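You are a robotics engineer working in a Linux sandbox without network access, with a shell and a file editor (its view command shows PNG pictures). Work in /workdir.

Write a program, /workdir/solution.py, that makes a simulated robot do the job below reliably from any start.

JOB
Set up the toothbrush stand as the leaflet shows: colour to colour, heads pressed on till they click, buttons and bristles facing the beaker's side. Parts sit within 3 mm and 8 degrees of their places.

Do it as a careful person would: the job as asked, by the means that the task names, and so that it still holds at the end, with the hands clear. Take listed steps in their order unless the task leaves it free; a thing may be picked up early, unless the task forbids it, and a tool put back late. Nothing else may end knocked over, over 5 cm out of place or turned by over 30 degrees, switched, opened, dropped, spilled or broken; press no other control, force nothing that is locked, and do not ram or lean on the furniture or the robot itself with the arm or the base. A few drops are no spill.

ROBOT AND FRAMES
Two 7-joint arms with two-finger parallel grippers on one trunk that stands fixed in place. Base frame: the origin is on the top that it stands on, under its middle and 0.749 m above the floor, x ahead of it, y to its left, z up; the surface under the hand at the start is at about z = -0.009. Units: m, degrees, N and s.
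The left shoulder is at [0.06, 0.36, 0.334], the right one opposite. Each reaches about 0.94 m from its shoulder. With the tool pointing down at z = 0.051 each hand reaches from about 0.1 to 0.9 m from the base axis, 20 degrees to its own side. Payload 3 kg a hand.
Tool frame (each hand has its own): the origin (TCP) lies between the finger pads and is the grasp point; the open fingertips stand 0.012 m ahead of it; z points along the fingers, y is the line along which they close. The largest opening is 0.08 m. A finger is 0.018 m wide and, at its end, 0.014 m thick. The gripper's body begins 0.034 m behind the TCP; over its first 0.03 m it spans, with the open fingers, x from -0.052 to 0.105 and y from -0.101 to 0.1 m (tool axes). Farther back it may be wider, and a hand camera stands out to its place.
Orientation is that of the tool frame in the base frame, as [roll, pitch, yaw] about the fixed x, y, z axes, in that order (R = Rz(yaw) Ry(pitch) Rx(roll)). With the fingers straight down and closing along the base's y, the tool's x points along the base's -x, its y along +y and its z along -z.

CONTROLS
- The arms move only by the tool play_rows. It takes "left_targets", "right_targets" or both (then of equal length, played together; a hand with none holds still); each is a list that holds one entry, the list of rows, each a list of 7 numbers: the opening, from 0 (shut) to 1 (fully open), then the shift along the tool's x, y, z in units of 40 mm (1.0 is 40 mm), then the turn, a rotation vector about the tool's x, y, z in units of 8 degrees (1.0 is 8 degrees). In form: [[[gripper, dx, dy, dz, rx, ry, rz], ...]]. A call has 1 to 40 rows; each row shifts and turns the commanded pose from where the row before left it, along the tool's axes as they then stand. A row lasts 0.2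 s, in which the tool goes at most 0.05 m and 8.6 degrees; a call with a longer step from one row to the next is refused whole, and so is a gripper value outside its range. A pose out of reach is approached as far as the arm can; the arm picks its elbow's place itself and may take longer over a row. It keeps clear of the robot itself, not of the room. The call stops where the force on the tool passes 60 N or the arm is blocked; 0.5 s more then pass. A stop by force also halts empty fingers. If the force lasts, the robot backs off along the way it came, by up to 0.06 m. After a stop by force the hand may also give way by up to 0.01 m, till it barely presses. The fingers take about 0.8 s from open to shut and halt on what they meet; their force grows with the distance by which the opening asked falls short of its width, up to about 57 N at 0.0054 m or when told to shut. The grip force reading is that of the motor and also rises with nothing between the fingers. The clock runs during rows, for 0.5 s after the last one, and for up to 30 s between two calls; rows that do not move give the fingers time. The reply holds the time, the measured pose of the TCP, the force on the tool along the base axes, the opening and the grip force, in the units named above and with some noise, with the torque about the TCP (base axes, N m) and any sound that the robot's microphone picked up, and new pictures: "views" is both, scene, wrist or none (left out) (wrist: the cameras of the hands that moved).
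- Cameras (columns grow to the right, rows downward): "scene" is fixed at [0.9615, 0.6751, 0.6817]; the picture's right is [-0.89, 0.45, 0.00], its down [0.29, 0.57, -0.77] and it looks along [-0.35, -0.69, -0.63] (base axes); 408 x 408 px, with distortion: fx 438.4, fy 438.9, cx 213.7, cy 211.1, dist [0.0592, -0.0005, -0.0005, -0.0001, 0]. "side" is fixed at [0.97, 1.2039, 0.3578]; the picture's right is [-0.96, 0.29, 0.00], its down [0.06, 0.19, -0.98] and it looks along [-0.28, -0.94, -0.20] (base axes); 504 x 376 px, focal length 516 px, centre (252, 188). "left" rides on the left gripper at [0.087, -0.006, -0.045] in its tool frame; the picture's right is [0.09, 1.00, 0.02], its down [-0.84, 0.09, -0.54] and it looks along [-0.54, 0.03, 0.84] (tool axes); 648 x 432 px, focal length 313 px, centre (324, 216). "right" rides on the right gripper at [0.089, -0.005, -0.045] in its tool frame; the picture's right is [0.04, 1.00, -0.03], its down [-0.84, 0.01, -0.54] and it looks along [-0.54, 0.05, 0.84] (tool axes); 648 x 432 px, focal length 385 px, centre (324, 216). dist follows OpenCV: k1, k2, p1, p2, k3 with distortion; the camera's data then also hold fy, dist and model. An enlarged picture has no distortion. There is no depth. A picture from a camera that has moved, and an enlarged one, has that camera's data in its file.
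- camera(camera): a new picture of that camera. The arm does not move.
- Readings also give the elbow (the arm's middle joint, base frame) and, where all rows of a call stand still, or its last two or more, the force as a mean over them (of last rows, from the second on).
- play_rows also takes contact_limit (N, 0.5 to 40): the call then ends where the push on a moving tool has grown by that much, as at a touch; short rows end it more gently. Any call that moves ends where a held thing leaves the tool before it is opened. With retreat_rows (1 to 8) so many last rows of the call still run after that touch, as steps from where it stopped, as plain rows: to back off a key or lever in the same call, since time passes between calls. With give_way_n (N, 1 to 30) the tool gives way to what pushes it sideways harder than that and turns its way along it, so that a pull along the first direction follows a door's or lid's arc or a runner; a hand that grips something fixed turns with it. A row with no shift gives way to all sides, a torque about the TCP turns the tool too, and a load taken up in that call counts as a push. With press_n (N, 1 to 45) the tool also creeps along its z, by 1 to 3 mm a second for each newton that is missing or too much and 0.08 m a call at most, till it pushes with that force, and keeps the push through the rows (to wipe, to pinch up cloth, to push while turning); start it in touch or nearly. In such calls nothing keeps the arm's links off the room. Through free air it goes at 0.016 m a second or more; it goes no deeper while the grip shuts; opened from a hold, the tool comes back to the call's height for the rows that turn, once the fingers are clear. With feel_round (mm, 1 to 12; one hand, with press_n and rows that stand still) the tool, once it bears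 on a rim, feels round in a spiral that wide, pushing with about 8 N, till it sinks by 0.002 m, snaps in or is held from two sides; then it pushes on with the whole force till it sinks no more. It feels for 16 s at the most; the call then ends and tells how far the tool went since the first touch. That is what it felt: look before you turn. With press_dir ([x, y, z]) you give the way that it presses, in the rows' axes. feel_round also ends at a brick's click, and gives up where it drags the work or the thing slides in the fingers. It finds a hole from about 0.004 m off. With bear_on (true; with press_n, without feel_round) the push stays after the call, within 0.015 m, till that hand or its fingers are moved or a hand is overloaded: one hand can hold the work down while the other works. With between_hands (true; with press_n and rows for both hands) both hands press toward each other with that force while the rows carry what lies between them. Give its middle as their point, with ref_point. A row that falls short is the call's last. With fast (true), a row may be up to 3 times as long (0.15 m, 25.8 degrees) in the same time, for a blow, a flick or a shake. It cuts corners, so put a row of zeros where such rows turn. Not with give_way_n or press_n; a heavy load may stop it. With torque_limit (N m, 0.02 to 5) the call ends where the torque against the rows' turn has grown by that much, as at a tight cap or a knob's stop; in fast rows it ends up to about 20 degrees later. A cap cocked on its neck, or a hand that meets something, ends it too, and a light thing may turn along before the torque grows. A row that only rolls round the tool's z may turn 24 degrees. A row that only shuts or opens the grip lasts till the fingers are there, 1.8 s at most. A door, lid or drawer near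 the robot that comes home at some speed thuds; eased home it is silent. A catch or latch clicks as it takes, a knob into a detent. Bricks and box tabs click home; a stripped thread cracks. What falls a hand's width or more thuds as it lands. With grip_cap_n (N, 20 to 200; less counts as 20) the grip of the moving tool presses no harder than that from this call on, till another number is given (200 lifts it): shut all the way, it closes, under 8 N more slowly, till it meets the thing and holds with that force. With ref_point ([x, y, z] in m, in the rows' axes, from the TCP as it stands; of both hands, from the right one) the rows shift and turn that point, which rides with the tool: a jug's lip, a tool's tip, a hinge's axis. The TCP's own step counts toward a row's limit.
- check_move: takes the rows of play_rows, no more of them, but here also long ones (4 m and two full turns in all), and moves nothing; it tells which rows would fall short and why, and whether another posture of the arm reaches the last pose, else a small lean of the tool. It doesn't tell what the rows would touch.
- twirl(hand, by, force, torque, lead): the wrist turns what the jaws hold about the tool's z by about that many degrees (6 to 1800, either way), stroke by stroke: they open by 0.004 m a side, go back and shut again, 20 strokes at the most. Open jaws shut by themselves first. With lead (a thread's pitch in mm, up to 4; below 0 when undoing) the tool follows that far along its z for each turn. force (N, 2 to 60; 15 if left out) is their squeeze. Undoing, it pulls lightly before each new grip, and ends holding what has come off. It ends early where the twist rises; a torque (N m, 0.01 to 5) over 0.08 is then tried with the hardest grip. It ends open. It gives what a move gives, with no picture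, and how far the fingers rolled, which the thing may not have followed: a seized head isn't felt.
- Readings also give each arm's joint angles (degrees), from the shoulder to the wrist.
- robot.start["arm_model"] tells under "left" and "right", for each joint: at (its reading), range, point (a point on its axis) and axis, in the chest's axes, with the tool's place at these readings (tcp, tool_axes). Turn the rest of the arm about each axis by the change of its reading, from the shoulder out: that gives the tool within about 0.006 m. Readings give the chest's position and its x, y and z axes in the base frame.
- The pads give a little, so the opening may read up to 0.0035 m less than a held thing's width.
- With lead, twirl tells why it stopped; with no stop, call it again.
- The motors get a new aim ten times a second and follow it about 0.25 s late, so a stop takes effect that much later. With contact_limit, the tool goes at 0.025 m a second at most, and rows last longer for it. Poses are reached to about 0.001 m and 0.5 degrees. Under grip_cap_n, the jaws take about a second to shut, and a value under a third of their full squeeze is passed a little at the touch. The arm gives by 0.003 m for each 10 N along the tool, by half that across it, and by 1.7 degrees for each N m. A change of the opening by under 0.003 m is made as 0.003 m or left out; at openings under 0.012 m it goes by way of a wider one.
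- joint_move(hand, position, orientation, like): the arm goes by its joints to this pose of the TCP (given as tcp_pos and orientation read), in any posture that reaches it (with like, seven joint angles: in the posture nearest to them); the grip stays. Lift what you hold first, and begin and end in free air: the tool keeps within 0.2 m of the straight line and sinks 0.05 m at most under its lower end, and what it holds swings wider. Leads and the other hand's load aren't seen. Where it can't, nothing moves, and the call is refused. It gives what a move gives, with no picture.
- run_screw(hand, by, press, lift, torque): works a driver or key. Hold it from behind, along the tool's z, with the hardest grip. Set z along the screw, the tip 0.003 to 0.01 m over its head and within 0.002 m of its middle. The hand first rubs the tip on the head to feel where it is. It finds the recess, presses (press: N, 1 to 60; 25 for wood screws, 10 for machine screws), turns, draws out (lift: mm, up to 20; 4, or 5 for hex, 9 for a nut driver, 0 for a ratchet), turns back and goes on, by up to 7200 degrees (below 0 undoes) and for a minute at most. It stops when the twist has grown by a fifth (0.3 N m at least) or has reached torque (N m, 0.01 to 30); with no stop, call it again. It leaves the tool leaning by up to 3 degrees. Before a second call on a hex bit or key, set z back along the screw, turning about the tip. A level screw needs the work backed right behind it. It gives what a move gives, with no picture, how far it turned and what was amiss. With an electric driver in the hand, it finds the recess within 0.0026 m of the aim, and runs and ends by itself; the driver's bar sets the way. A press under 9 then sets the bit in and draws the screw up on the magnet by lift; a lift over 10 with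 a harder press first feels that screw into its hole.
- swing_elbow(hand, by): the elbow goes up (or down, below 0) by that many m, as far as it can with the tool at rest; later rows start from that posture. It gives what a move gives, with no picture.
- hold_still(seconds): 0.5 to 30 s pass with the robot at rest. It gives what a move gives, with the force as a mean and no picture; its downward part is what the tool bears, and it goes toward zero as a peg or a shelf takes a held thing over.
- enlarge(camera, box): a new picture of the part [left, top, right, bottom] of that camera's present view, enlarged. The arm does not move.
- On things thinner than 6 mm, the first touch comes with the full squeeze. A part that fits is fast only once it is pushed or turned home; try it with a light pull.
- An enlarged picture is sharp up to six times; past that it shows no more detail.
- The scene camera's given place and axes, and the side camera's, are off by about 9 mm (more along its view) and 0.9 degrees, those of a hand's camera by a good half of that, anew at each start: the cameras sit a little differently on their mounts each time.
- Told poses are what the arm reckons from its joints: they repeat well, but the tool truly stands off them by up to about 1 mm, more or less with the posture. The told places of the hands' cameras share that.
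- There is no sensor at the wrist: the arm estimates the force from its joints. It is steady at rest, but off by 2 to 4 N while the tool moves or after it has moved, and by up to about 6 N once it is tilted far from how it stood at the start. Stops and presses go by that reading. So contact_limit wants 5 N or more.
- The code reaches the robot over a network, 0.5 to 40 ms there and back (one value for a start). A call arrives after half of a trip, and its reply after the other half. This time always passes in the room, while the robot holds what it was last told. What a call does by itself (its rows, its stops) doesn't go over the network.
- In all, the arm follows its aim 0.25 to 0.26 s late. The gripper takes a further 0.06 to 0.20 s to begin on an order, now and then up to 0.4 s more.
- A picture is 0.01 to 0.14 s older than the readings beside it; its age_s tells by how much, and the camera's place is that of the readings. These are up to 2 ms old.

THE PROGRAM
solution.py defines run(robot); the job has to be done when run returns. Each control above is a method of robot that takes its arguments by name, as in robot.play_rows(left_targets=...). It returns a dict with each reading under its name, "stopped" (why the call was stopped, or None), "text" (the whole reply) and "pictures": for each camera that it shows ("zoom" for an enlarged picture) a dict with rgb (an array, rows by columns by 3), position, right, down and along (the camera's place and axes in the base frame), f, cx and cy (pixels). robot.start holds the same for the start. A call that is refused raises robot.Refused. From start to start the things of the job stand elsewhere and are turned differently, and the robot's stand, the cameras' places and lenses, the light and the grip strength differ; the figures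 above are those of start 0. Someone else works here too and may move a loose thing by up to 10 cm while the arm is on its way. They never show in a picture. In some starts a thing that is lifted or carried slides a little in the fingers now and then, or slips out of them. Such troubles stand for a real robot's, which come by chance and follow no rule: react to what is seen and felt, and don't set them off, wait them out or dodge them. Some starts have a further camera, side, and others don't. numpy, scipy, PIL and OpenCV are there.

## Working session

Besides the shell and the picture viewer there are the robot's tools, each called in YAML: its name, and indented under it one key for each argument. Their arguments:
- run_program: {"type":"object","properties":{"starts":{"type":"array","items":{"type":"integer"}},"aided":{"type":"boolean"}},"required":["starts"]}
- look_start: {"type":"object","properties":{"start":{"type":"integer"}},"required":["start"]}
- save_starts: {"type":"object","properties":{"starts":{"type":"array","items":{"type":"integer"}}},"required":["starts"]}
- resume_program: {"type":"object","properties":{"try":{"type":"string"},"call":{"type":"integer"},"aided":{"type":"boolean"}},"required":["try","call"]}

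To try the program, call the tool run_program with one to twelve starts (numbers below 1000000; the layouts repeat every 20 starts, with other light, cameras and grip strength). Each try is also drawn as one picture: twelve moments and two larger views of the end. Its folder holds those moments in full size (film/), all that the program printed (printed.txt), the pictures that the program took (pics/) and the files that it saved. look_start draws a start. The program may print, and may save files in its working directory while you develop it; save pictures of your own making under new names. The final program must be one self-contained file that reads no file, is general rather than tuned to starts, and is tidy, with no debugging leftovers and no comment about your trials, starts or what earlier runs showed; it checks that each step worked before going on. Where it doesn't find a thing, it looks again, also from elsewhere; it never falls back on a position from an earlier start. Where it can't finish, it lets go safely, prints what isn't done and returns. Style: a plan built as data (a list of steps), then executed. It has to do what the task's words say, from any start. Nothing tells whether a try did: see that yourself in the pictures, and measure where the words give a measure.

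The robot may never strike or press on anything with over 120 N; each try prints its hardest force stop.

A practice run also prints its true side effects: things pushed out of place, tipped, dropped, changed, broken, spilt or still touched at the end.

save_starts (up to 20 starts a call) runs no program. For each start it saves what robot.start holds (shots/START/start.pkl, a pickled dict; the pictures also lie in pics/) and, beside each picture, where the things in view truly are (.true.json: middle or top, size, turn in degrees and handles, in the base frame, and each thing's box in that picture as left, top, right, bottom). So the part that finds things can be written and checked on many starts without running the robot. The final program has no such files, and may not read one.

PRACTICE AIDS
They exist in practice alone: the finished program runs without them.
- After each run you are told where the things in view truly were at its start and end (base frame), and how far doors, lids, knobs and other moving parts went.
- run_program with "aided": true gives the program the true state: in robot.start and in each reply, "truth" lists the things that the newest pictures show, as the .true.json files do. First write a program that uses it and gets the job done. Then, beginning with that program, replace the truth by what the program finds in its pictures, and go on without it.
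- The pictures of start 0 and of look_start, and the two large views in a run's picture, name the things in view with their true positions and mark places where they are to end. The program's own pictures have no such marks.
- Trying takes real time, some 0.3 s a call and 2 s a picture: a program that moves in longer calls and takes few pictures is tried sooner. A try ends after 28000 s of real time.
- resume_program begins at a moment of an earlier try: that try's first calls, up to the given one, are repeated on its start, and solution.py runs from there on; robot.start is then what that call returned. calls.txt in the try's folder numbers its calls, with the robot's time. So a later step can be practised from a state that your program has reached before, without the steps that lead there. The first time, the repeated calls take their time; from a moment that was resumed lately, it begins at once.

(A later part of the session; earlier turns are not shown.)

```bash
cd /workdir && ls && cat build.sh && wc -l src/*.py dev/harness.py && cat src/00_head.py src/10_shapes.py src/15_body.py
```

```text
build.sh
dev
lay.py
lg.sh
mont.py
pics
runs
shots
sm.sh
solution.py
src
start0
v
vl.py
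cd /workdir; cat src/*.py dev/harness.py $1 > solution.py; python3 -m pyflakes solution.py 2>/dev/null; python3 -c "import ast;ast.parse(open('solution.py').read())"
    88 src/00_head.py
   191 src/10_shapes.py
    14 src/15_body.py
   201 src/20_vision.py
   115 src/30_search.py
   340 src/35_scene.py
   175 src/40_hand.py
   230 src/50_plan.py
   563 src/60_job.py
    86 dev/harness.py
  2003 total
"""Sets up the toothbrush stand: handles, marker rings, brush heads, beaker and toothpaste."""
import copy
import itertools
from collections import Counter, namedtuple
from contextlib import suppress

import cv2
import numpy as np
from scipy.optimize import least_squares
from scipy.spatial import cKDTree
from scipy.spatial.transform import Rotation

MM = 0.001
UP = np.array([0.0, 0.0, 1.0])


class Setback(Exception):
    """A step did not go as planned."""


# ---------------------------------------------------------------- geometry

def unit(v):
    v = np.asarray(v, float)
    return v / np.maximum(np.linalg.norm(v, axis=-1, keepdims=True), 1e-12)


def wrap(angle, period=360.0):
    return (angle + period / 2) % period - period / 2


def heading(v):
    return np.degrees(np.arctan2(v[1], v[0]))


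def angle_between(a, b):
    return np.degrees(np.arccos(np.clip(unit(a) @ unit(b), -1, 1)))


def frame(origin=(0, 0, 0), axes=np.eye(3)):
    pose = np.eye(4)
    pose[:3, :3], pose[:3, 3] = axes, origin
    return pose


def shift(x=0.0, y=0.0, z=0.0):
    return frame((x, y, z))


def turn(x=0.0, y=0.0, z=0.0):
    """The turn by a rotation vector in degrees."""
    return frame(axes=cv2.Rodrigues(np.radians([x, y, z], dtype=float))[0])


def turn_of(pose):
    return Rotation.from_matrix(pose[:3, :3]).as_rotvec(degrees=True)


def turns_between(poses, other):
    """By how many degrees each of some poses is turned against another."""
    return np.degrees(np.arccos(np.clip(((poses[..., :3, :3] * other[:3, :3]).sum((-2, -1)) - 1) / 2, -1, 1)))


def upright(pose):
    return shift(*pose[:3, 3]) @ turn(z=heading(pose[:3, 0]))


def nudge(six):
    return shift(*six[:3]) @ turn(*six[3:6])


def carry(pose, points):
    return np.asarray(points) @ pose[:3, :3].T + pose[:3, 3]


def sized(factor):
    return np.diag([factor, factor, factor, 1.0])


def distance(a, b):
    return np.linalg.norm(np.subtract(a, b), axis=-1)


def ramp(x, low, high):
    return np.clip((x - low) / (high - low), 0, 1)


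inverse = np.linalg.inv


# ---------------------------------------------------------------- shapes
# All shapes are in mm at their nominal size: z runs up from the foot, x is the way a part faces.

COLOURS = ("teal", "orange", "purple", "yellow")


class Loft:
    """A solid of oval sections (z, half depth, half width, drawn as an edge?), listed round its skin."""

    def __init__(self, sections, place=np.eye(4), bore=None):
        self.z, self.a, self.b, self.sharp = np.array(sections, float).T
        self.place, self.bore = place, bore
        self.outer = slice(0, int(np.argmax(self.z)) + 1)

    def point(self, i, t, angle):
        z, a, b = (v[i] + t * (v[i + 1] - v[i]) for v in (self.z, self.a, self.b))
        return np.stack(np.broadcast_arrays(a * np.cos(angle), b * np.sin(angle), z), -1)

    def facing(self, i, t, angle, eye):
        """The cosine between the skin's normal and the way to the eye."""
        here = self.point(i, t, angle)
        normal = np.cross(self.point(i, t, angle + 1e-4) - here, self.point(i, t + 1e-4, angle) - here)
        return (unit(normal * 1e8) * unit(eye - here)).sum(-1)

    def holds(self, points):
        x, y, z = np.moveaxis(carry(inverse(self.place), points), -1, 0)
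        a, b = (np.interp(z, self.z[self.outer], v[self.outer], 1e-6, 1e-6) + 1e-6 for v in (self.a, self.b))
        inside = (x / a) ** 2 + (y / b) ** 2 < 0.94
        if self.bore:
            inside &= (z < self.bore[0]) | (np.hypot(x, y) > a - self.bore[1])
        return inside

    def edges(self, eye, pitch):
        """Points and directions of the outline and the sharp rims as seen from the eye."""
        eye = carry(inverse(self.place), eye)
        points, ahead = [], []
        sweep = np.linspace(0, 2 * np.pi, 145)
        last = len(self.z) - 1
        for i in range(last):
            count = int(abs(self.z[i + 1] - self.z[i]) / pitch + 0.5)
            if count == 0 or self.z[i + 1] < self.z[i]:
                continue
            t = (np.arange(count) + 0.5) / count
            face = self.facing(i, t[:, None], sweep, eye)
            row, col = np.nonzero(face[:, 1:] * face[:, :-1] < 0)
            angle = sweep[col] + sweep[1] * face[row, col] / (face[row, col] - face[row, col + 1])
            points.append(self.point(i, t[row], angle))
            ahead.append(self.point(i, t[row] + 0.01, angle))
        for i in np.flatnonzero(self.sharp):
            angle = np.linspace(0, 2 * np.pi, max(16, int(np.pi * (self.a[i] + self.b[i]) / pitch)), False)
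            sides = [(j, t) for j, t in ((i - 1, 1.0), (i, 0.0)) if 0 <= j < last]
            angle = angle[np.max([self.facing(j, t, angle, eye) for j, t in sides], 0) > 0]
            points.append(self.point(*sides[0], angle))
            ahead.append(self.point(*sides[0], angle + 0.01))
        points, ahead = (carry(self.place, np.concatenate(v)) for v in (points, ahead))
        return points, unit(ahead - points)

    def skin(self, pitch):
        found = []
        for i in range(len(self.z) - 1):
            length = np.hypot(self.z[i + 1] - self.z[i], self.b[i + 1] - self.b[i])
            for t in np.linspace(0, 1, int(length / pitch) + 1, False):
                radius = self.b[i] + t * (self.b[i + 1] - self.b[i])
                count = 4 * int(1.6 * radius / pitch + 1.5)
                found.append(self.point(i, t, np.linspace(0, 2 * np.pi, count, False)))
        return carry(self.place, np.concatenate(found))


class Shape:
    """Solids, and lines printed on them (each a pair: points in order, their normals)."""

    def __init__(self, lofts, lines=(), pitch=2.0):
        self.lofts, self.lines, self.pitch = lofts, lines, pitch
        if lofts:
            self.skin = np.concatenate([loft.skin(4.0) for loft in lofts])
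            self.height = self.skin[:, 2].max()

    def edges(self, eye):
        found = [loft.edges(eye, self.pitch) for loft in self.lofts]
        for points, normals in self.lines:
            seen = (unit(eye - points) * normals).sum(-1) > 0.12
            found.append((points[seen], unit(np.gradient(points, axis=0))[seen]))
        points, ways = (np.concatenate(v) for v in zip(*found))
        if self.lofts:
            steps = np.geomspace(0.7, self.height * 1.1 + 15, 36)
            rays = points[:, None] + unit(eye - points)[:, None] * steps[:, None]
            hidden = np.any([loft.holds(rays).any(1) for loft in self.lofts], 0)
            points, ways = points[~hidden], ways[~hidden]
        return points, ways


def oval(x, y, a, b):
    angle = np.linspace(0, 2 * np.pi, int(1.2 * (a + b)), False)
    return np.stack([x + a * np.cos(angle), y + b * np.sin(angle), 0 * angle], -1), UP


def straight(start, end):
    return np.linspace(start, end, int(np.linalg.norm(np.subtract(end, start)) / 5)), UP


def sides(half_x, half_y, corner):
    """The four sides of a rectangle, short of its corners."""
    x, y = half_x - corner, half_y - corner
    return ([straight((s * half_x, -y, 0), (s * half_x, y, 0)) for s in (-1, 1)]
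            + [straight((-x, s * half_y, 0), (x, s * half_y, 0)) for s in (-1, 1)])


def border(half_x, half_y, z=0.0, count=6, extent=0.85):
    """Points along the sides of a rectangle."""
    along = np.linspace(-extent, extent, count)
    return np.array([(s * half_x, t * half_y, z) for s in (-1, 1) for t in along]
                    + [(t * half_x, s * half_y, z) for s in (-1, 1) for t in along])


def circle(radius, z, count=8):
    angle = np.linspace(0, 2 * np.pi, count, False)
    return np.stack([radius * np.cos(angle), radius * np.sin(angle), 0 * angle + z], -1)


def grid(xs, ys, zs):
    return np.array(list(itertools.product(xs, ys, zs)), float)


# The stand's frame lies in the middle of its top face, with x toward the beaker's side.
STAND_HALF = (68.0, 120.0)
STAND_HEIGHT = 28.0
STAND_TINT = (1.05, 1.0, 0.88)
SOCKETS = [(-40.0, y) for y in (-87.0, -29.0, 29.0, 87.0)]
WELLS = {"beaker": (30.0, -58.0, 27.6), "tube": (30.0, 58.0, 16.6)}
DEPTHS = {"handle": 19.8, "beaker": 11.3, "tube": 16.0}
STATIONS = {"ring": 118.0, "head": 127.3}
STAND = Shape([], [oval(x, y, 19.3, 21.3) for x, y in SOCKETS]
              + [oval(x, y, r, r) for x, y, r in WELLS.values()] + sides(*STAND_HALF, 16))

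# A tray's frame lies in the middle of its rim, the leaflet's in the middle of its lower edge.
TRAY_HALF = (125.0, 100.0)
TRAY_RIM, TRAY_FLOOR = 9.5 * MM, 3.7 * MM
TRAY = Shape([], sides(*TRAY_HALF, 20))
TRAY_LEDGES = np.concatenate([border(125 - d, 100 - d, z, 80, 0.97) for d, z in ((0, 0), (2.2, 2), (4.3, 0), (5, -3))]
                             + [circle(2.5, z, 4) + (4.5, y, 0) for y in (-67, -22, 22, 67) for z in (-2, 2, 6)])
LEAFLET = Shape([], [straight((0, -205, 0), (0, 205, 0))] + [straight((0, y, 0), (-260, y, 0)) for y in (-210, 210)])
LEAFLET_SLOPE = 65.0


def printed(loft, z, angle):
    z, angle = np.broadcast_arrays(np.asarray(z, float), np.radians(angle))
    a, b = (np.interp(z, loft.z, v) for v in (loft.a, loft.b))
    return (np.stack([a * np.cos(angle), b * np.sin(angle), z], -1),
            unit(np.stack([b * np.cos(angle), a * np.sin(angle), 0 * z], -1)))


def handle_shape():
    body = Loft([(0, 0, 0, 0), (0, 11.6, 13.2, 1), (6, 12.1, 13.8, 0), (62, 12.1, 13.8, 0), (85, 12, 13.6, 0),
                 (105, 10.8, 12.3, 0), (118, 9.3, 10.8, 1), (118, 5.5, 5.5, 1), (126, 5.5, 5.5, 1),
                 (127, 4.3, 4.3, 0), (127, 2.35, 2.35, 1), (146, 2.35, 2.35, 1), (147, 1.5, 1.5, 1), (147, 0, 0, 0)])
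    panel = [printed(body, np.linspace(26.3, 98.2, 48), side) for side in (-34.8, 34.8)]
    panel += [printed(body, z, np.linspace(-34.8, 34.8, 10)) for z in (26.3, 98.2)]
    return Shape([body], panel, 1.5)


SHAPES = {
    "handle": handle_shape(),
    "ring": Shape([Loft([(0, 5.9, 5.9, 0), (0, 10, 10, 1), (0.5, 10.3, 10.3, 0), (8.5, 10.3, 10.3, 0),
                         (9, 10, 10, 1), (9, 6.7, 6.7, 1), (8, 5.9, 5.9, 1), (0, 5.9, 5.9, 0)], bore=(0, 4.3))],
                  pitch=1.0),
    "head": Shape([Loft([(0, 0, 0, 0), (0, 7.5, 7.5, 1), (22.4, 7.1, 7.1, 0), (40, 3.9, 3.9, 0), (58, 3.3, 3.3, 0)]),
                   Loft([(-3.5, 0, 0, 0), (-3.5, 5, 5, 1), (-1.3, 6.8, 6.8, 1), (3.2, 6.8, 6.8, 1),
                         (3.2, 6.2, 6.2, 0), (10.6, 6.2, 6.2, 1), (10.6, 0, 0, 0)], shift(z=63.2) @ turn(y=90))],
                  pitch=1.0),
    "beaker": Shape([Loft([(0, 0, 0, 0), (0, 25.8, 25.8, 1), (75, 28.1, 28.1, 1), (75, 25.4, 25.4, 1),
                           (4, 23.3, 23.3, 0), (4, 0, 0, 0)], bore=(4, 2.6))]),
    "tube": Shape([Loft([(0, 0, 0, 0), (0, 14.7, 14.7, 1), (21.1, 14.7, 14.7, 1), (50, 12.7, 16.8, 0),
                         (80, 8.1, 19, 0), (117, 1.3, 21.8, 0), (124, 1.3, 22, 1), (124, 0, 0, 0)])]),
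}

# What each part looks like: a paint ("own" is its colour), its weight, and points that show it from most sides.
LOOKS = {
    "handle": [("own", 1.0, grid([0], [0], [8, 18, 104, 112])), ("own", 0.4, grid([0], [-10, 10], [40, 60, 80])),
               ("own", -0.3, grid([0], [-24, 24], [30, 90])), ("own", -0.3, grid([0], [0], [-20, 142])),
               ("white", 0.2, [(0, 0, 124)])],
    "ring": [("own", 1.3, circle(8.2, 6)), ("own", -1.0, circle(18, 6)), ("hole", 0.2, [(0, 0, 8)])],
    "head": [("bristle", 0.9, grid([7], [-3, 3], [62, 66])), ("bristle", -0.4, [(-2, 0, 64), (0, 0, 40)]),
             ("white", 0.5, grid([0], [0], [8, 18, 28, 40, 66])), ("white", -0.4, circle(17, 22, 4))],
    "beaker": [("ridge", 1.3, circle(26.8, 75, 16)), ("ridge", -0.5, circle(19, 75)), ("ridge", -0.5, circle(35, 75))],
    "tube": [("red", 0.8, grid([-8, 8], [-8, 8], [10])), ("white", 0.2, grid([0], [0], [60, 85, 110])),
             ("white", 0.4, grid([0], [-18, 18], [112, 121])), ("white", -0.4, grid([0], [-30, 30], [70, 118]))],
}
# How high a part's axis is when the part lies on its side.
LYING = {"handle": 12.1, "ring": 10.3, "head": 7.4, "beaker": 27.0, "tube": 14.7}


def hand_boxes(opening):
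    """The low and high corners of boxes round the hand, in the tool's frame. The first six are its fingers."""
    h = opening / 2 / MM
    finger = np.array([[(-9.2, h, -5), (9.2, h + 14.5, 12.5)], [(-10, h + 7, -13), (10, h + 20, -5)],
                       [(-10.5, h + 10, -37), (10.5, h + 26.5, -13)]])
    body = [[(-20, -101, -45), (20, 101, -35)], [(-30, -104, -150), (30, 104, -45)], [(-53, -18, -80), (-26, 18, -38)],
            [(75, -22, -78), (112, 22, -38)], [(25, -14, -102), (85, 14, -62)], [(-50, -50, -280), (50, 50, -100)]]
    return MM * np.concatenate([finger, np.sort(finger * (1, -1, 1), 1), body])


def corners_of(box):
    return grid(*np.transpose(box))
```

```bash
cd /workdir && cat src/20_vision.py src/30_search.py
```

```text
# ---------------------------------------------------------------- pictures

# A paint's hue, how far the hue may stray, and its least saturation.
PAINTS = {"teal": (172, 17, 0.34), "warm": (47, 34, 0.22), "purple": (280, 35, 0.13), "red": (355, 14, 0.4)}
HUES = {"teal": 175, "orange": 33, "purple": 275, "yellow": 55}


def sample(image, pixels):
    """The image's values at the given (column, row) places; zero outside it."""
    flat = pixels.reshape(-1, pixels.shape[-2], 2).astype(np.float32)
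    return cv2.remap(image, flat, None, cv2.INTER_LINEAR).reshape(pixels.shape[:-1] + image.shape[2:])


class View:
    """A picture with the pose of its camera."""

    def __init__(self, picture, correction=np.eye(4), fingers=(), balance=np.ones(3)):
        self.rgb = picture["rgb"]
        axes = Rotation.from_matrix(np.transpose([picture[k] for k in ("right", "down", "along")]))
        self.told = frame(picture["position"], axes.as_matrix())
        self.pose = self.told @ correction
        self.f = picture["f"]
        self.centre = np.array([picture["cx"], picture["cy"]]) - 0.5
        self.size = np.array(self.rgb.shape[1::-1])
        self.fingers, self.balance = fingers, balance
        self._slopes, self._paints = None, {}
        self.hide(np.zeros((0, 3)))

    def hide(self, points, walls=()):
        """Notes at each pixel from what depth on the fingers, the points and the walls cover the view."""
        def fill(solids):
            for corners in solids:
                seen = carry(inverse(self.pose), corners)
                cv2.fillConvexPoly(self.cover, cv2.convexHull(self.pixels(seen).astype(np.int32)), seen[:, 2].mean())

        self.cover = np.full(self.rgb.shape[:2], 9, np.float32)
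        fill(walls)
        seen = carry(inverse(self.pose), points)
        seen = seen[(seen[:, 2] > 0.02) & self.shows(self.pixels(seen), -40)]
        seen = seen[np.argsort(-seen[:, 2])]
        for pixel, depth in zip(np.round(self.pixels(seen)).astype(int).tolist(), seen[:, 2].tolist()):
            cv2.circle(self.cover, pixel, round(self.f * 3 * MM / depth), depth, -1)
        fill(self.fingers)

    def sees(self, seen):
        """Which of some points, given in the camera's frame, are in the picture and not covered."""
        pixels = self.pixels(seen)
        column, row = np.clip(np.round(pixels), 0, self.size - 1).astype(int).T
        return self.shows(pixels) & (seen[:, 2] > 0.02) & (seen[:, 2] < self.cover[row, column] + 4 * MM)

    def paint(self, name):
        """How much each pixel, up to 1, looks like the named paint."""
        if name not in self._paints:
            self._paints[name] = self._paint(name).astype(np.float32)
        return self._paints[name]

    def _paint(self, name):
        rgb = cv2.GaussianBlur(self.rgb.astype(np.float32), (0, 0), 0.7)
        if name == "pale":
            usual, light = np.percentile(rgb[::4, ::4, 0], (50, 99))
            return np.clip((rgb[..., 0] - usual) / (light - usual + 1), -0.2, 1) - 0.3
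        hue, strength, value = cv2.split(cv2.cvtColor((rgb + 4) * np.float32(self.balance / 255), cv2.COLOR_RGB2HSV))
        if name == "strength":
            return strength
        if name == "table":
            blue = strength * ramp(np.abs(hue - 203), 45, 35)
            usual = max(np.percentile(blue[::4, ::4], 88), 0.12)
            return ramp(blue, 0.3 * usual, 0.65 * usual)
        if name == "white":
            level = value * (1 - strength)
            dark, light = np.percentile(level[::3, ::3], (35, 99.7))
            return ramp(level, dark, 0.5 * (dark + light)) * ramp(strength, 0.3, 0.18)
        if name == "ridge":
            rise = cv2.morphologyEx(np.log(value + 0.1), cv2.MORPH_TOPHAT, self.patch(0.01))
            return cv2.dilate(ramp(rise, 0.05, 0.2) * ramp(np.abs(hue - 180), 70, 45), np.ones((3, 3)))
        if name == "hole":
            return ramp(cv2.morphologyEx(np.log(value + 0.1), cv2.MORPH_BLACKHAT, self.patch(0.017)), 0.05, 0.3)
        if name == "bristle":
            blue = strength * ramp(np.abs(hue - 204), 35, 20)
            return ramp(cv2.morphologyEx(blue, cv2.MORPH_TOPHAT, self.patch(0.025)), 0.08, 0.26)
        middle, width, weakest = PAINTS[name]
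        off = np.abs(wrap(hue - middle))
        like = ramp(off, width + 5, width - 5) * ramp(strength, weakest - 0.08, weakest + 0.08) * ramp(value, 0.05, 0.12)
        glare = ramp(np.median(self.rgb, -1), 225, 245)
        return np.maximum(like, glare * cv2.morphologyEx(like, cv2.MORPH_CLOSE, np.ones((int(self.f / 35) | 1,) * 2)))

    def patch(self, width):
        """A square of pixels that is about so wide on the table."""
        return np.ones((int(self.f * width / max(self.pose[2, 3], 0.1)) | 1,) * 2)

    def painted(self, name):
        """This view with one paint in place of its colours."""
        view = copy.copy(self)
        view.rgb, view._slopes = np.dstack([120 * self.paint(name) + 60] * 3), None
        return view

    def pixels(self, points):
        """Pixels of points in the camera's frame."""
        return self.centre + self.f * points[..., :2] / np.maximum(points[..., 2:], 0.005)

    def project(self, points):
        return self.pixels(carry(inverse(self.pose), points))

    def shows(self, pixels, margin=3):
        return np.all((pixels > margin) & (pixels < self.size - 1 - margin), -1)

    def slopes(self, pixels, normals):
        """How fast the colour changes along the normals, less what it changes across them."""
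        if self._slopes is None:
            smooth = cv2.GaussianBlur(np.log(self.rgb.astype(np.float32) + 40), (0, 0), 1.0)
            self._slopes = [cv2.Sobel(smooth, -1, *order, scale=0.125) for order in ((1, 0), (0, 1))]
        gx, gy = (sample(g, pixels) for g in self._slopes)
        nx, ny = normals[..., :1], normals[..., 1:]
        along = np.linalg.norm(gx * nx + gy * ny, axis=-1)
        return np.maximum(along - np.linalg.norm(gy * nx - gx * ny, axis=-1), 0)


def colour_at(views, points):
    """The mean shares of red, green and blue at some points."""
    raw, balanced = [np.full((1, 3), 255.0)], [np.ones((1, 3))]
    for view in views:
        raw.append(sample(view.rgb, view.project(points))[view.sees(carry(inverse(view.pose), points))] + 4.0)
        balanced.append(raw[-1] * view.balance)
    raw, balanced = np.concatenate(raw), np.concatenate(balanced)
    return np.average(balanced / balanced.sum(1, keepdims=True), 0, 1.02 - ramp(raw.max(1), 235, 255))


def hue_at(views, points):
    return cv2.cvtColor(np.float32([[colour_at(views, points)]]), cv2.COLOR_RGB2HSV)[0, 0, 0]


def outline(view, shape, to_camera):
    """The edge points of a shape that a view shows, with their pixels and their normals there."""
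    points, ways = shape.edges(inverse(to_camera)[:3, 3])
    pixels = view.pixels(carry(to_camera, points))
    normals = unit(view.pixels(carry(to_camera, points + 0.05 * ways)) - pixels)[:, ::-1] * (1, -1)
    keep = view.sees(carry(to_camera, points))
    return points[keep], pixels[keep], normals[keep]


def edges_near(view, pixels, normals, reach, count=5):
    """The strongest edges of the picture along each normal: their offsets in pixels and weights."""
    steps = np.arange(-int(reach) - 1, int(reach) + 2)
    slope = view.slopes(pixels[:, None] + normals[:, None] * steps[:, None], normals[:, None])
    before, here, after = slope[:, :-2], slope[:, 1:-1], slope[:, 2:]
    peak = np.where((here > before) & (here >= after), here, 0)
    offset = steps[1:-1] + np.clip(0.5 * (after - before) / np.maximum(2 * here - before - after, 1e-6), -1, 1)
    best = np.argsort(-peak, 1)[:, :count]
    peak, offset = np.take_along_axis(peak, best, 1), np.take_along_axis(offset, best, 1)
    return offset, peak ** 2 / (peak ** 2 + 0.04 ** 2)


def align(views, shape, to_camera, spread, reach, first=0.0):
    """Fits a shape's edges to those in pictures.

    to_camera(x, view) places the shape for the unknowns x, which are expected within spread of zero;
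    reach is how far off the edges may be at first.
    Returns x, the share of the outline that lies on an edge, and the doubt left in x.
    """
    spread = np.asarray(spread, float)
    x, share, normal = np.zeros(len(spread)) + first, 0.0, np.eye(len(spread))
    for width in reach * np.array([1, 0.6, 0.3, 0.15, 0.05, 0]):
        rows = []
        for view in views:
            placed = to_camera(x * spread, view)
            points, pixels, normals = outline(view, shape, placed)
            if len(points) < 8:
                continue
            per_metre = view.f / np.median(carry(placed, points)[:, 2])
            sigma = max(width * per_metre, 0.15 * MM * per_metre, 0.7)
            moved = [view.pixels(carry(to_camera((x + d) * spread, view), points)) for d in np.eye(len(x)) * 1e-3]
            jacobian = ((np.array(moved) - pixels) * normals).sum(-1).T * 1e3
            offset, weight = edges_near(view, pixels, normals, min(2.5 * sigma + 2, 120))
            rows.append((jacobian / sigma, offset / sigma, weight))
        if not rows:
            return 0 * x, 0.0, spread
        jacobian, offset, weight = (np.concatenate(v) for v in zip(*rows))
        step = np.zeros(len(x))
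        for narrow in (1, 1, 1, 1.4, 1.4, 1.4) if width else (1,) * 5:
            pull = weight * np.exp(-0.5 * (narrow * (offset - (jacobian @ step)[:, None])) ** 2)
            total = pull.sum(1) + 1e-9
            trust = total / (total + 0.15)
            weighted = jacobian.T * trust * 0.25
            normal = weighted @ jacobian + np.eye(len(x))
            step = np.linalg.solve(normal, weighted @ ((pull * offset).sum(1) / total) - x)
        x += step
        share = ((np.abs(offset - (jacobian @ step)[:, None]) < 2) & (weight > 0.2)).any(1).mean()
    return x * spread, share, np.sqrt(np.diag(inverse(normal))) * spread


def align_widely(views, shape, to_camera, spread, reach, tries, enough=0.85):
    """As align, from several first guesses; keeps the best."""
    guesses = np.random.default_rng(0).normal(size=(tries, len(spread)))
    best = align(views, shape, to_camera, spread, reach)
    for first in guesses:
        if best[1] >= enough:
            break
        best = max(best, align(views, shape, to_camera, spread, reach, first), key=lambda fit: fit[1])
    return best


# ---------------------------------------------------------------- searching

class Chart:
    """What several views agree on, as level maps of each paint."""

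    def __init__(self, views, low, high, cell):
        self.views, self.cell = views, cell
        self.low = np.array(low, float)
        self.counts = np.ceil((high - self.low) / cell).astype(int)
        self.clear = [np.float32(view.cover > 2) for view in views]
        self.paints, self.layers = {}, {}

    def layer(self, paint, z):
        key = paint, round(z / self.cell / 2)
        if paint not in self.paints:
            self.paints[paint] = [np.dstack([view.paint(paint) * clear, clear])
                                  for view, clear in zip(self.views, self.clear)]
        if key not in self.layers:
            plane = np.array([[0, self.cell, self.low[0]], [self.cell, 0, self.low[1]], [0, 0, z], [0, 0, 1]])
            total = 0
            for view, image in zip(self.views, self.paints[paint]):
                lens = np.array([[view.f, 0, view.centre[0]], [0, view.f, view.centre[1]], [0, 0, 1]])
                total = total + cv2.warpPerspective(image, lens @ inverse(view.pose)[:3] @ plane,
                                                    tuple(int(n) for n in self.counts[::-1]),
                                                    flags=cv2.INTER_LINEAR | cv2.WARP_INVERSE_MAP)
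            self.layers[key] = total[..., 0] / (total[..., 1] + 0.3)
        return self.layers[key]

    def find(self, looks, scale, placings, count, apart):
        """The best places for a pattern, as pairs (score, pose).

        looks are triples (paint, weight, points in mm); each placing is tried at every cell of the chart.
        """
        rows, columns = self.counts
        best, which = np.full((rows, columns), -9, np.float32), np.zeros((rows, columns), int)
        for k, placing in enumerate(placings):
            score = np.zeros_like(best)
            for paint, weight, points in looks:
                for x, y, z in carry(placing @ sized(scale), points):
                    i, j = round(x / self.cell), round(y / self.cell)
                    if abs(i) < rows and abs(j) < columns:
                        seen = self.layer(paint, z)[max(i, 0):rows + min(i, 0), max(j, 0):columns + min(j, 0)]
                        score[max(-i, 0):rows - max(i, 0), max(-j, 0):columns - max(j, 0)] += weight / len(points) * seen
            which[score > best] = k
            best = np.maximum(best, score)
        best, found = cv2.GaussianBlur(best, (0, 0), 1.0), []
        for _ in range(count):
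            i, j = np.unravel_index(np.argmax(best), best.shape)
            found.append((float(best[i, j]), shift(*self.low + np.array([i, j]) * self.cell) @ placings[which[i, j]]))
            cv2.circle(best, (int(j), int(i)), int(apart / self.cell), -9, -1)
        return found


def fit_stand(view, pose, scale, spread, reach, tries):
    x, share, _ = align_widely([view], STAND, lambda x, v: inverse(v.pose) @ pose @ nudge(x) @ sized(scale),
                               spread, reach, tries, 0.92)
    return pose @ nudge(x), share


def find_stand(views, height):
    """The stand's rough pose and the size of a nominal mm, or None."""
    looks = [("pale", 0.7, border(58, 106)), ("pale", 0.3, np.r_[grid([-40], [-58, 0, 58], [0]), grid([0], [-20, 20, 60], [0])]),
             ("pale", -0.5, border(80, 136)), ("pale", -0.5, [(x + d, y + d, 0) for x, y in SOCKETS for d in (-4, 4)])]
    chart = Chart(views, (0.1, -0.6), (0.9, 0.6), 0.004)
    for _, pose in chart.find(looks, MM, [shift(z=height) @ turn(z=a) for a in range(0, 360, 4)], 4, 0.04):
        def to_camera(x, view, pose=pose):
            k = 7 + 2 * views.index(view)
            return shift(*x[k:k + 2]) @ inverse(view.pose) @ pose @ nudge(x) @ sized(MM * (1 + x[6]))

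        spread = [0.006, 0.006, 0.004, 0.1, 0.1, 2, 0.05] + [0.004] * (2 * len(views))
        x, share, _ = align_widely(views, STAND, to_camera, spread, 0.006, 8)
        if share > 0.6:
            return pose @ nudge(x), MM * (1 + x[6])
    return None


def sight_stand(views, pose, scale):
    """Triples (view, points on the stand, their pixels) for the views that show the stand well."""
    sightings = []
    for view in views:
        seen, share = fit_stand(view, pose, scale, [0.008] * 3 + [0.7] * 3, 0.005, 25)
        points, pixels, _ = outline(view, STAND, inverse(view.pose) @ seen @ sized(scale))
        if share > 0.72 and len(points) > 100:
            sightings.append((view, points[::len(points) // 12], pixels[::len(points) // 12]))
    return sightings


def calibrate(sightings, touches, pose, scale):
    """The stand's pose, the size of a nominal mm and how each hand's camera truly sits.

    For each hand, sightings lists its views of the stand, and touches the height at which it felt its top.
    """
    spread = np.array([0.02, 0.02, 0.02, 5, 0.1] + ([0.004, 0.004, 0.007] + [0.5] * 3 + [0.5 * MM] * 3) * len(sightings))

    def stand(x):
        return shift(*pose[:3, 3] + x[:3]) @ turn(z=heading(pose[:3, 0]) + x[3])

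    def misses(z):
        x, found = z * spread, [z]
        for own, triples in zip(x[5:].reshape(-1, 9), sightings):
            for view, points, pixels in triples:
                eye = shift(*own[6:]) @ view.told @ nudge(own)
                seen = carry(inverse(eye) @ stand(x), points * scale * (1 + x[4]))
                found.append(((view.pixels(seen) - pixels) * seen[:, 2:] / view.f / (0.6 * MM)).ravel())
        found += [[(touch + own[8] - stand(x)[2, 3]) / (0.3 * MM)] for own, touch in zip(x[5:].reshape(-1, 9), touches)]
        return np.concatenate(found)

    result = least_squares(misses, np.zeros(len(spread)), loss="soft_l1", f_scale=2)
    note("calibration", [len(s) for s in sightings], result.fun.std().round(2), touches, stand(result.x * spread)[:3, 3] * 1e3)
    if np.percentile(np.abs(result.fun), 85) > 2.5:
        raise Setback("the views of the stand do not agree")
    x = result.x * spread
    return stand(x), scale * (1 + x[4]), [nudge(own) for own in x[5:].reshape(-1, 9)]
```

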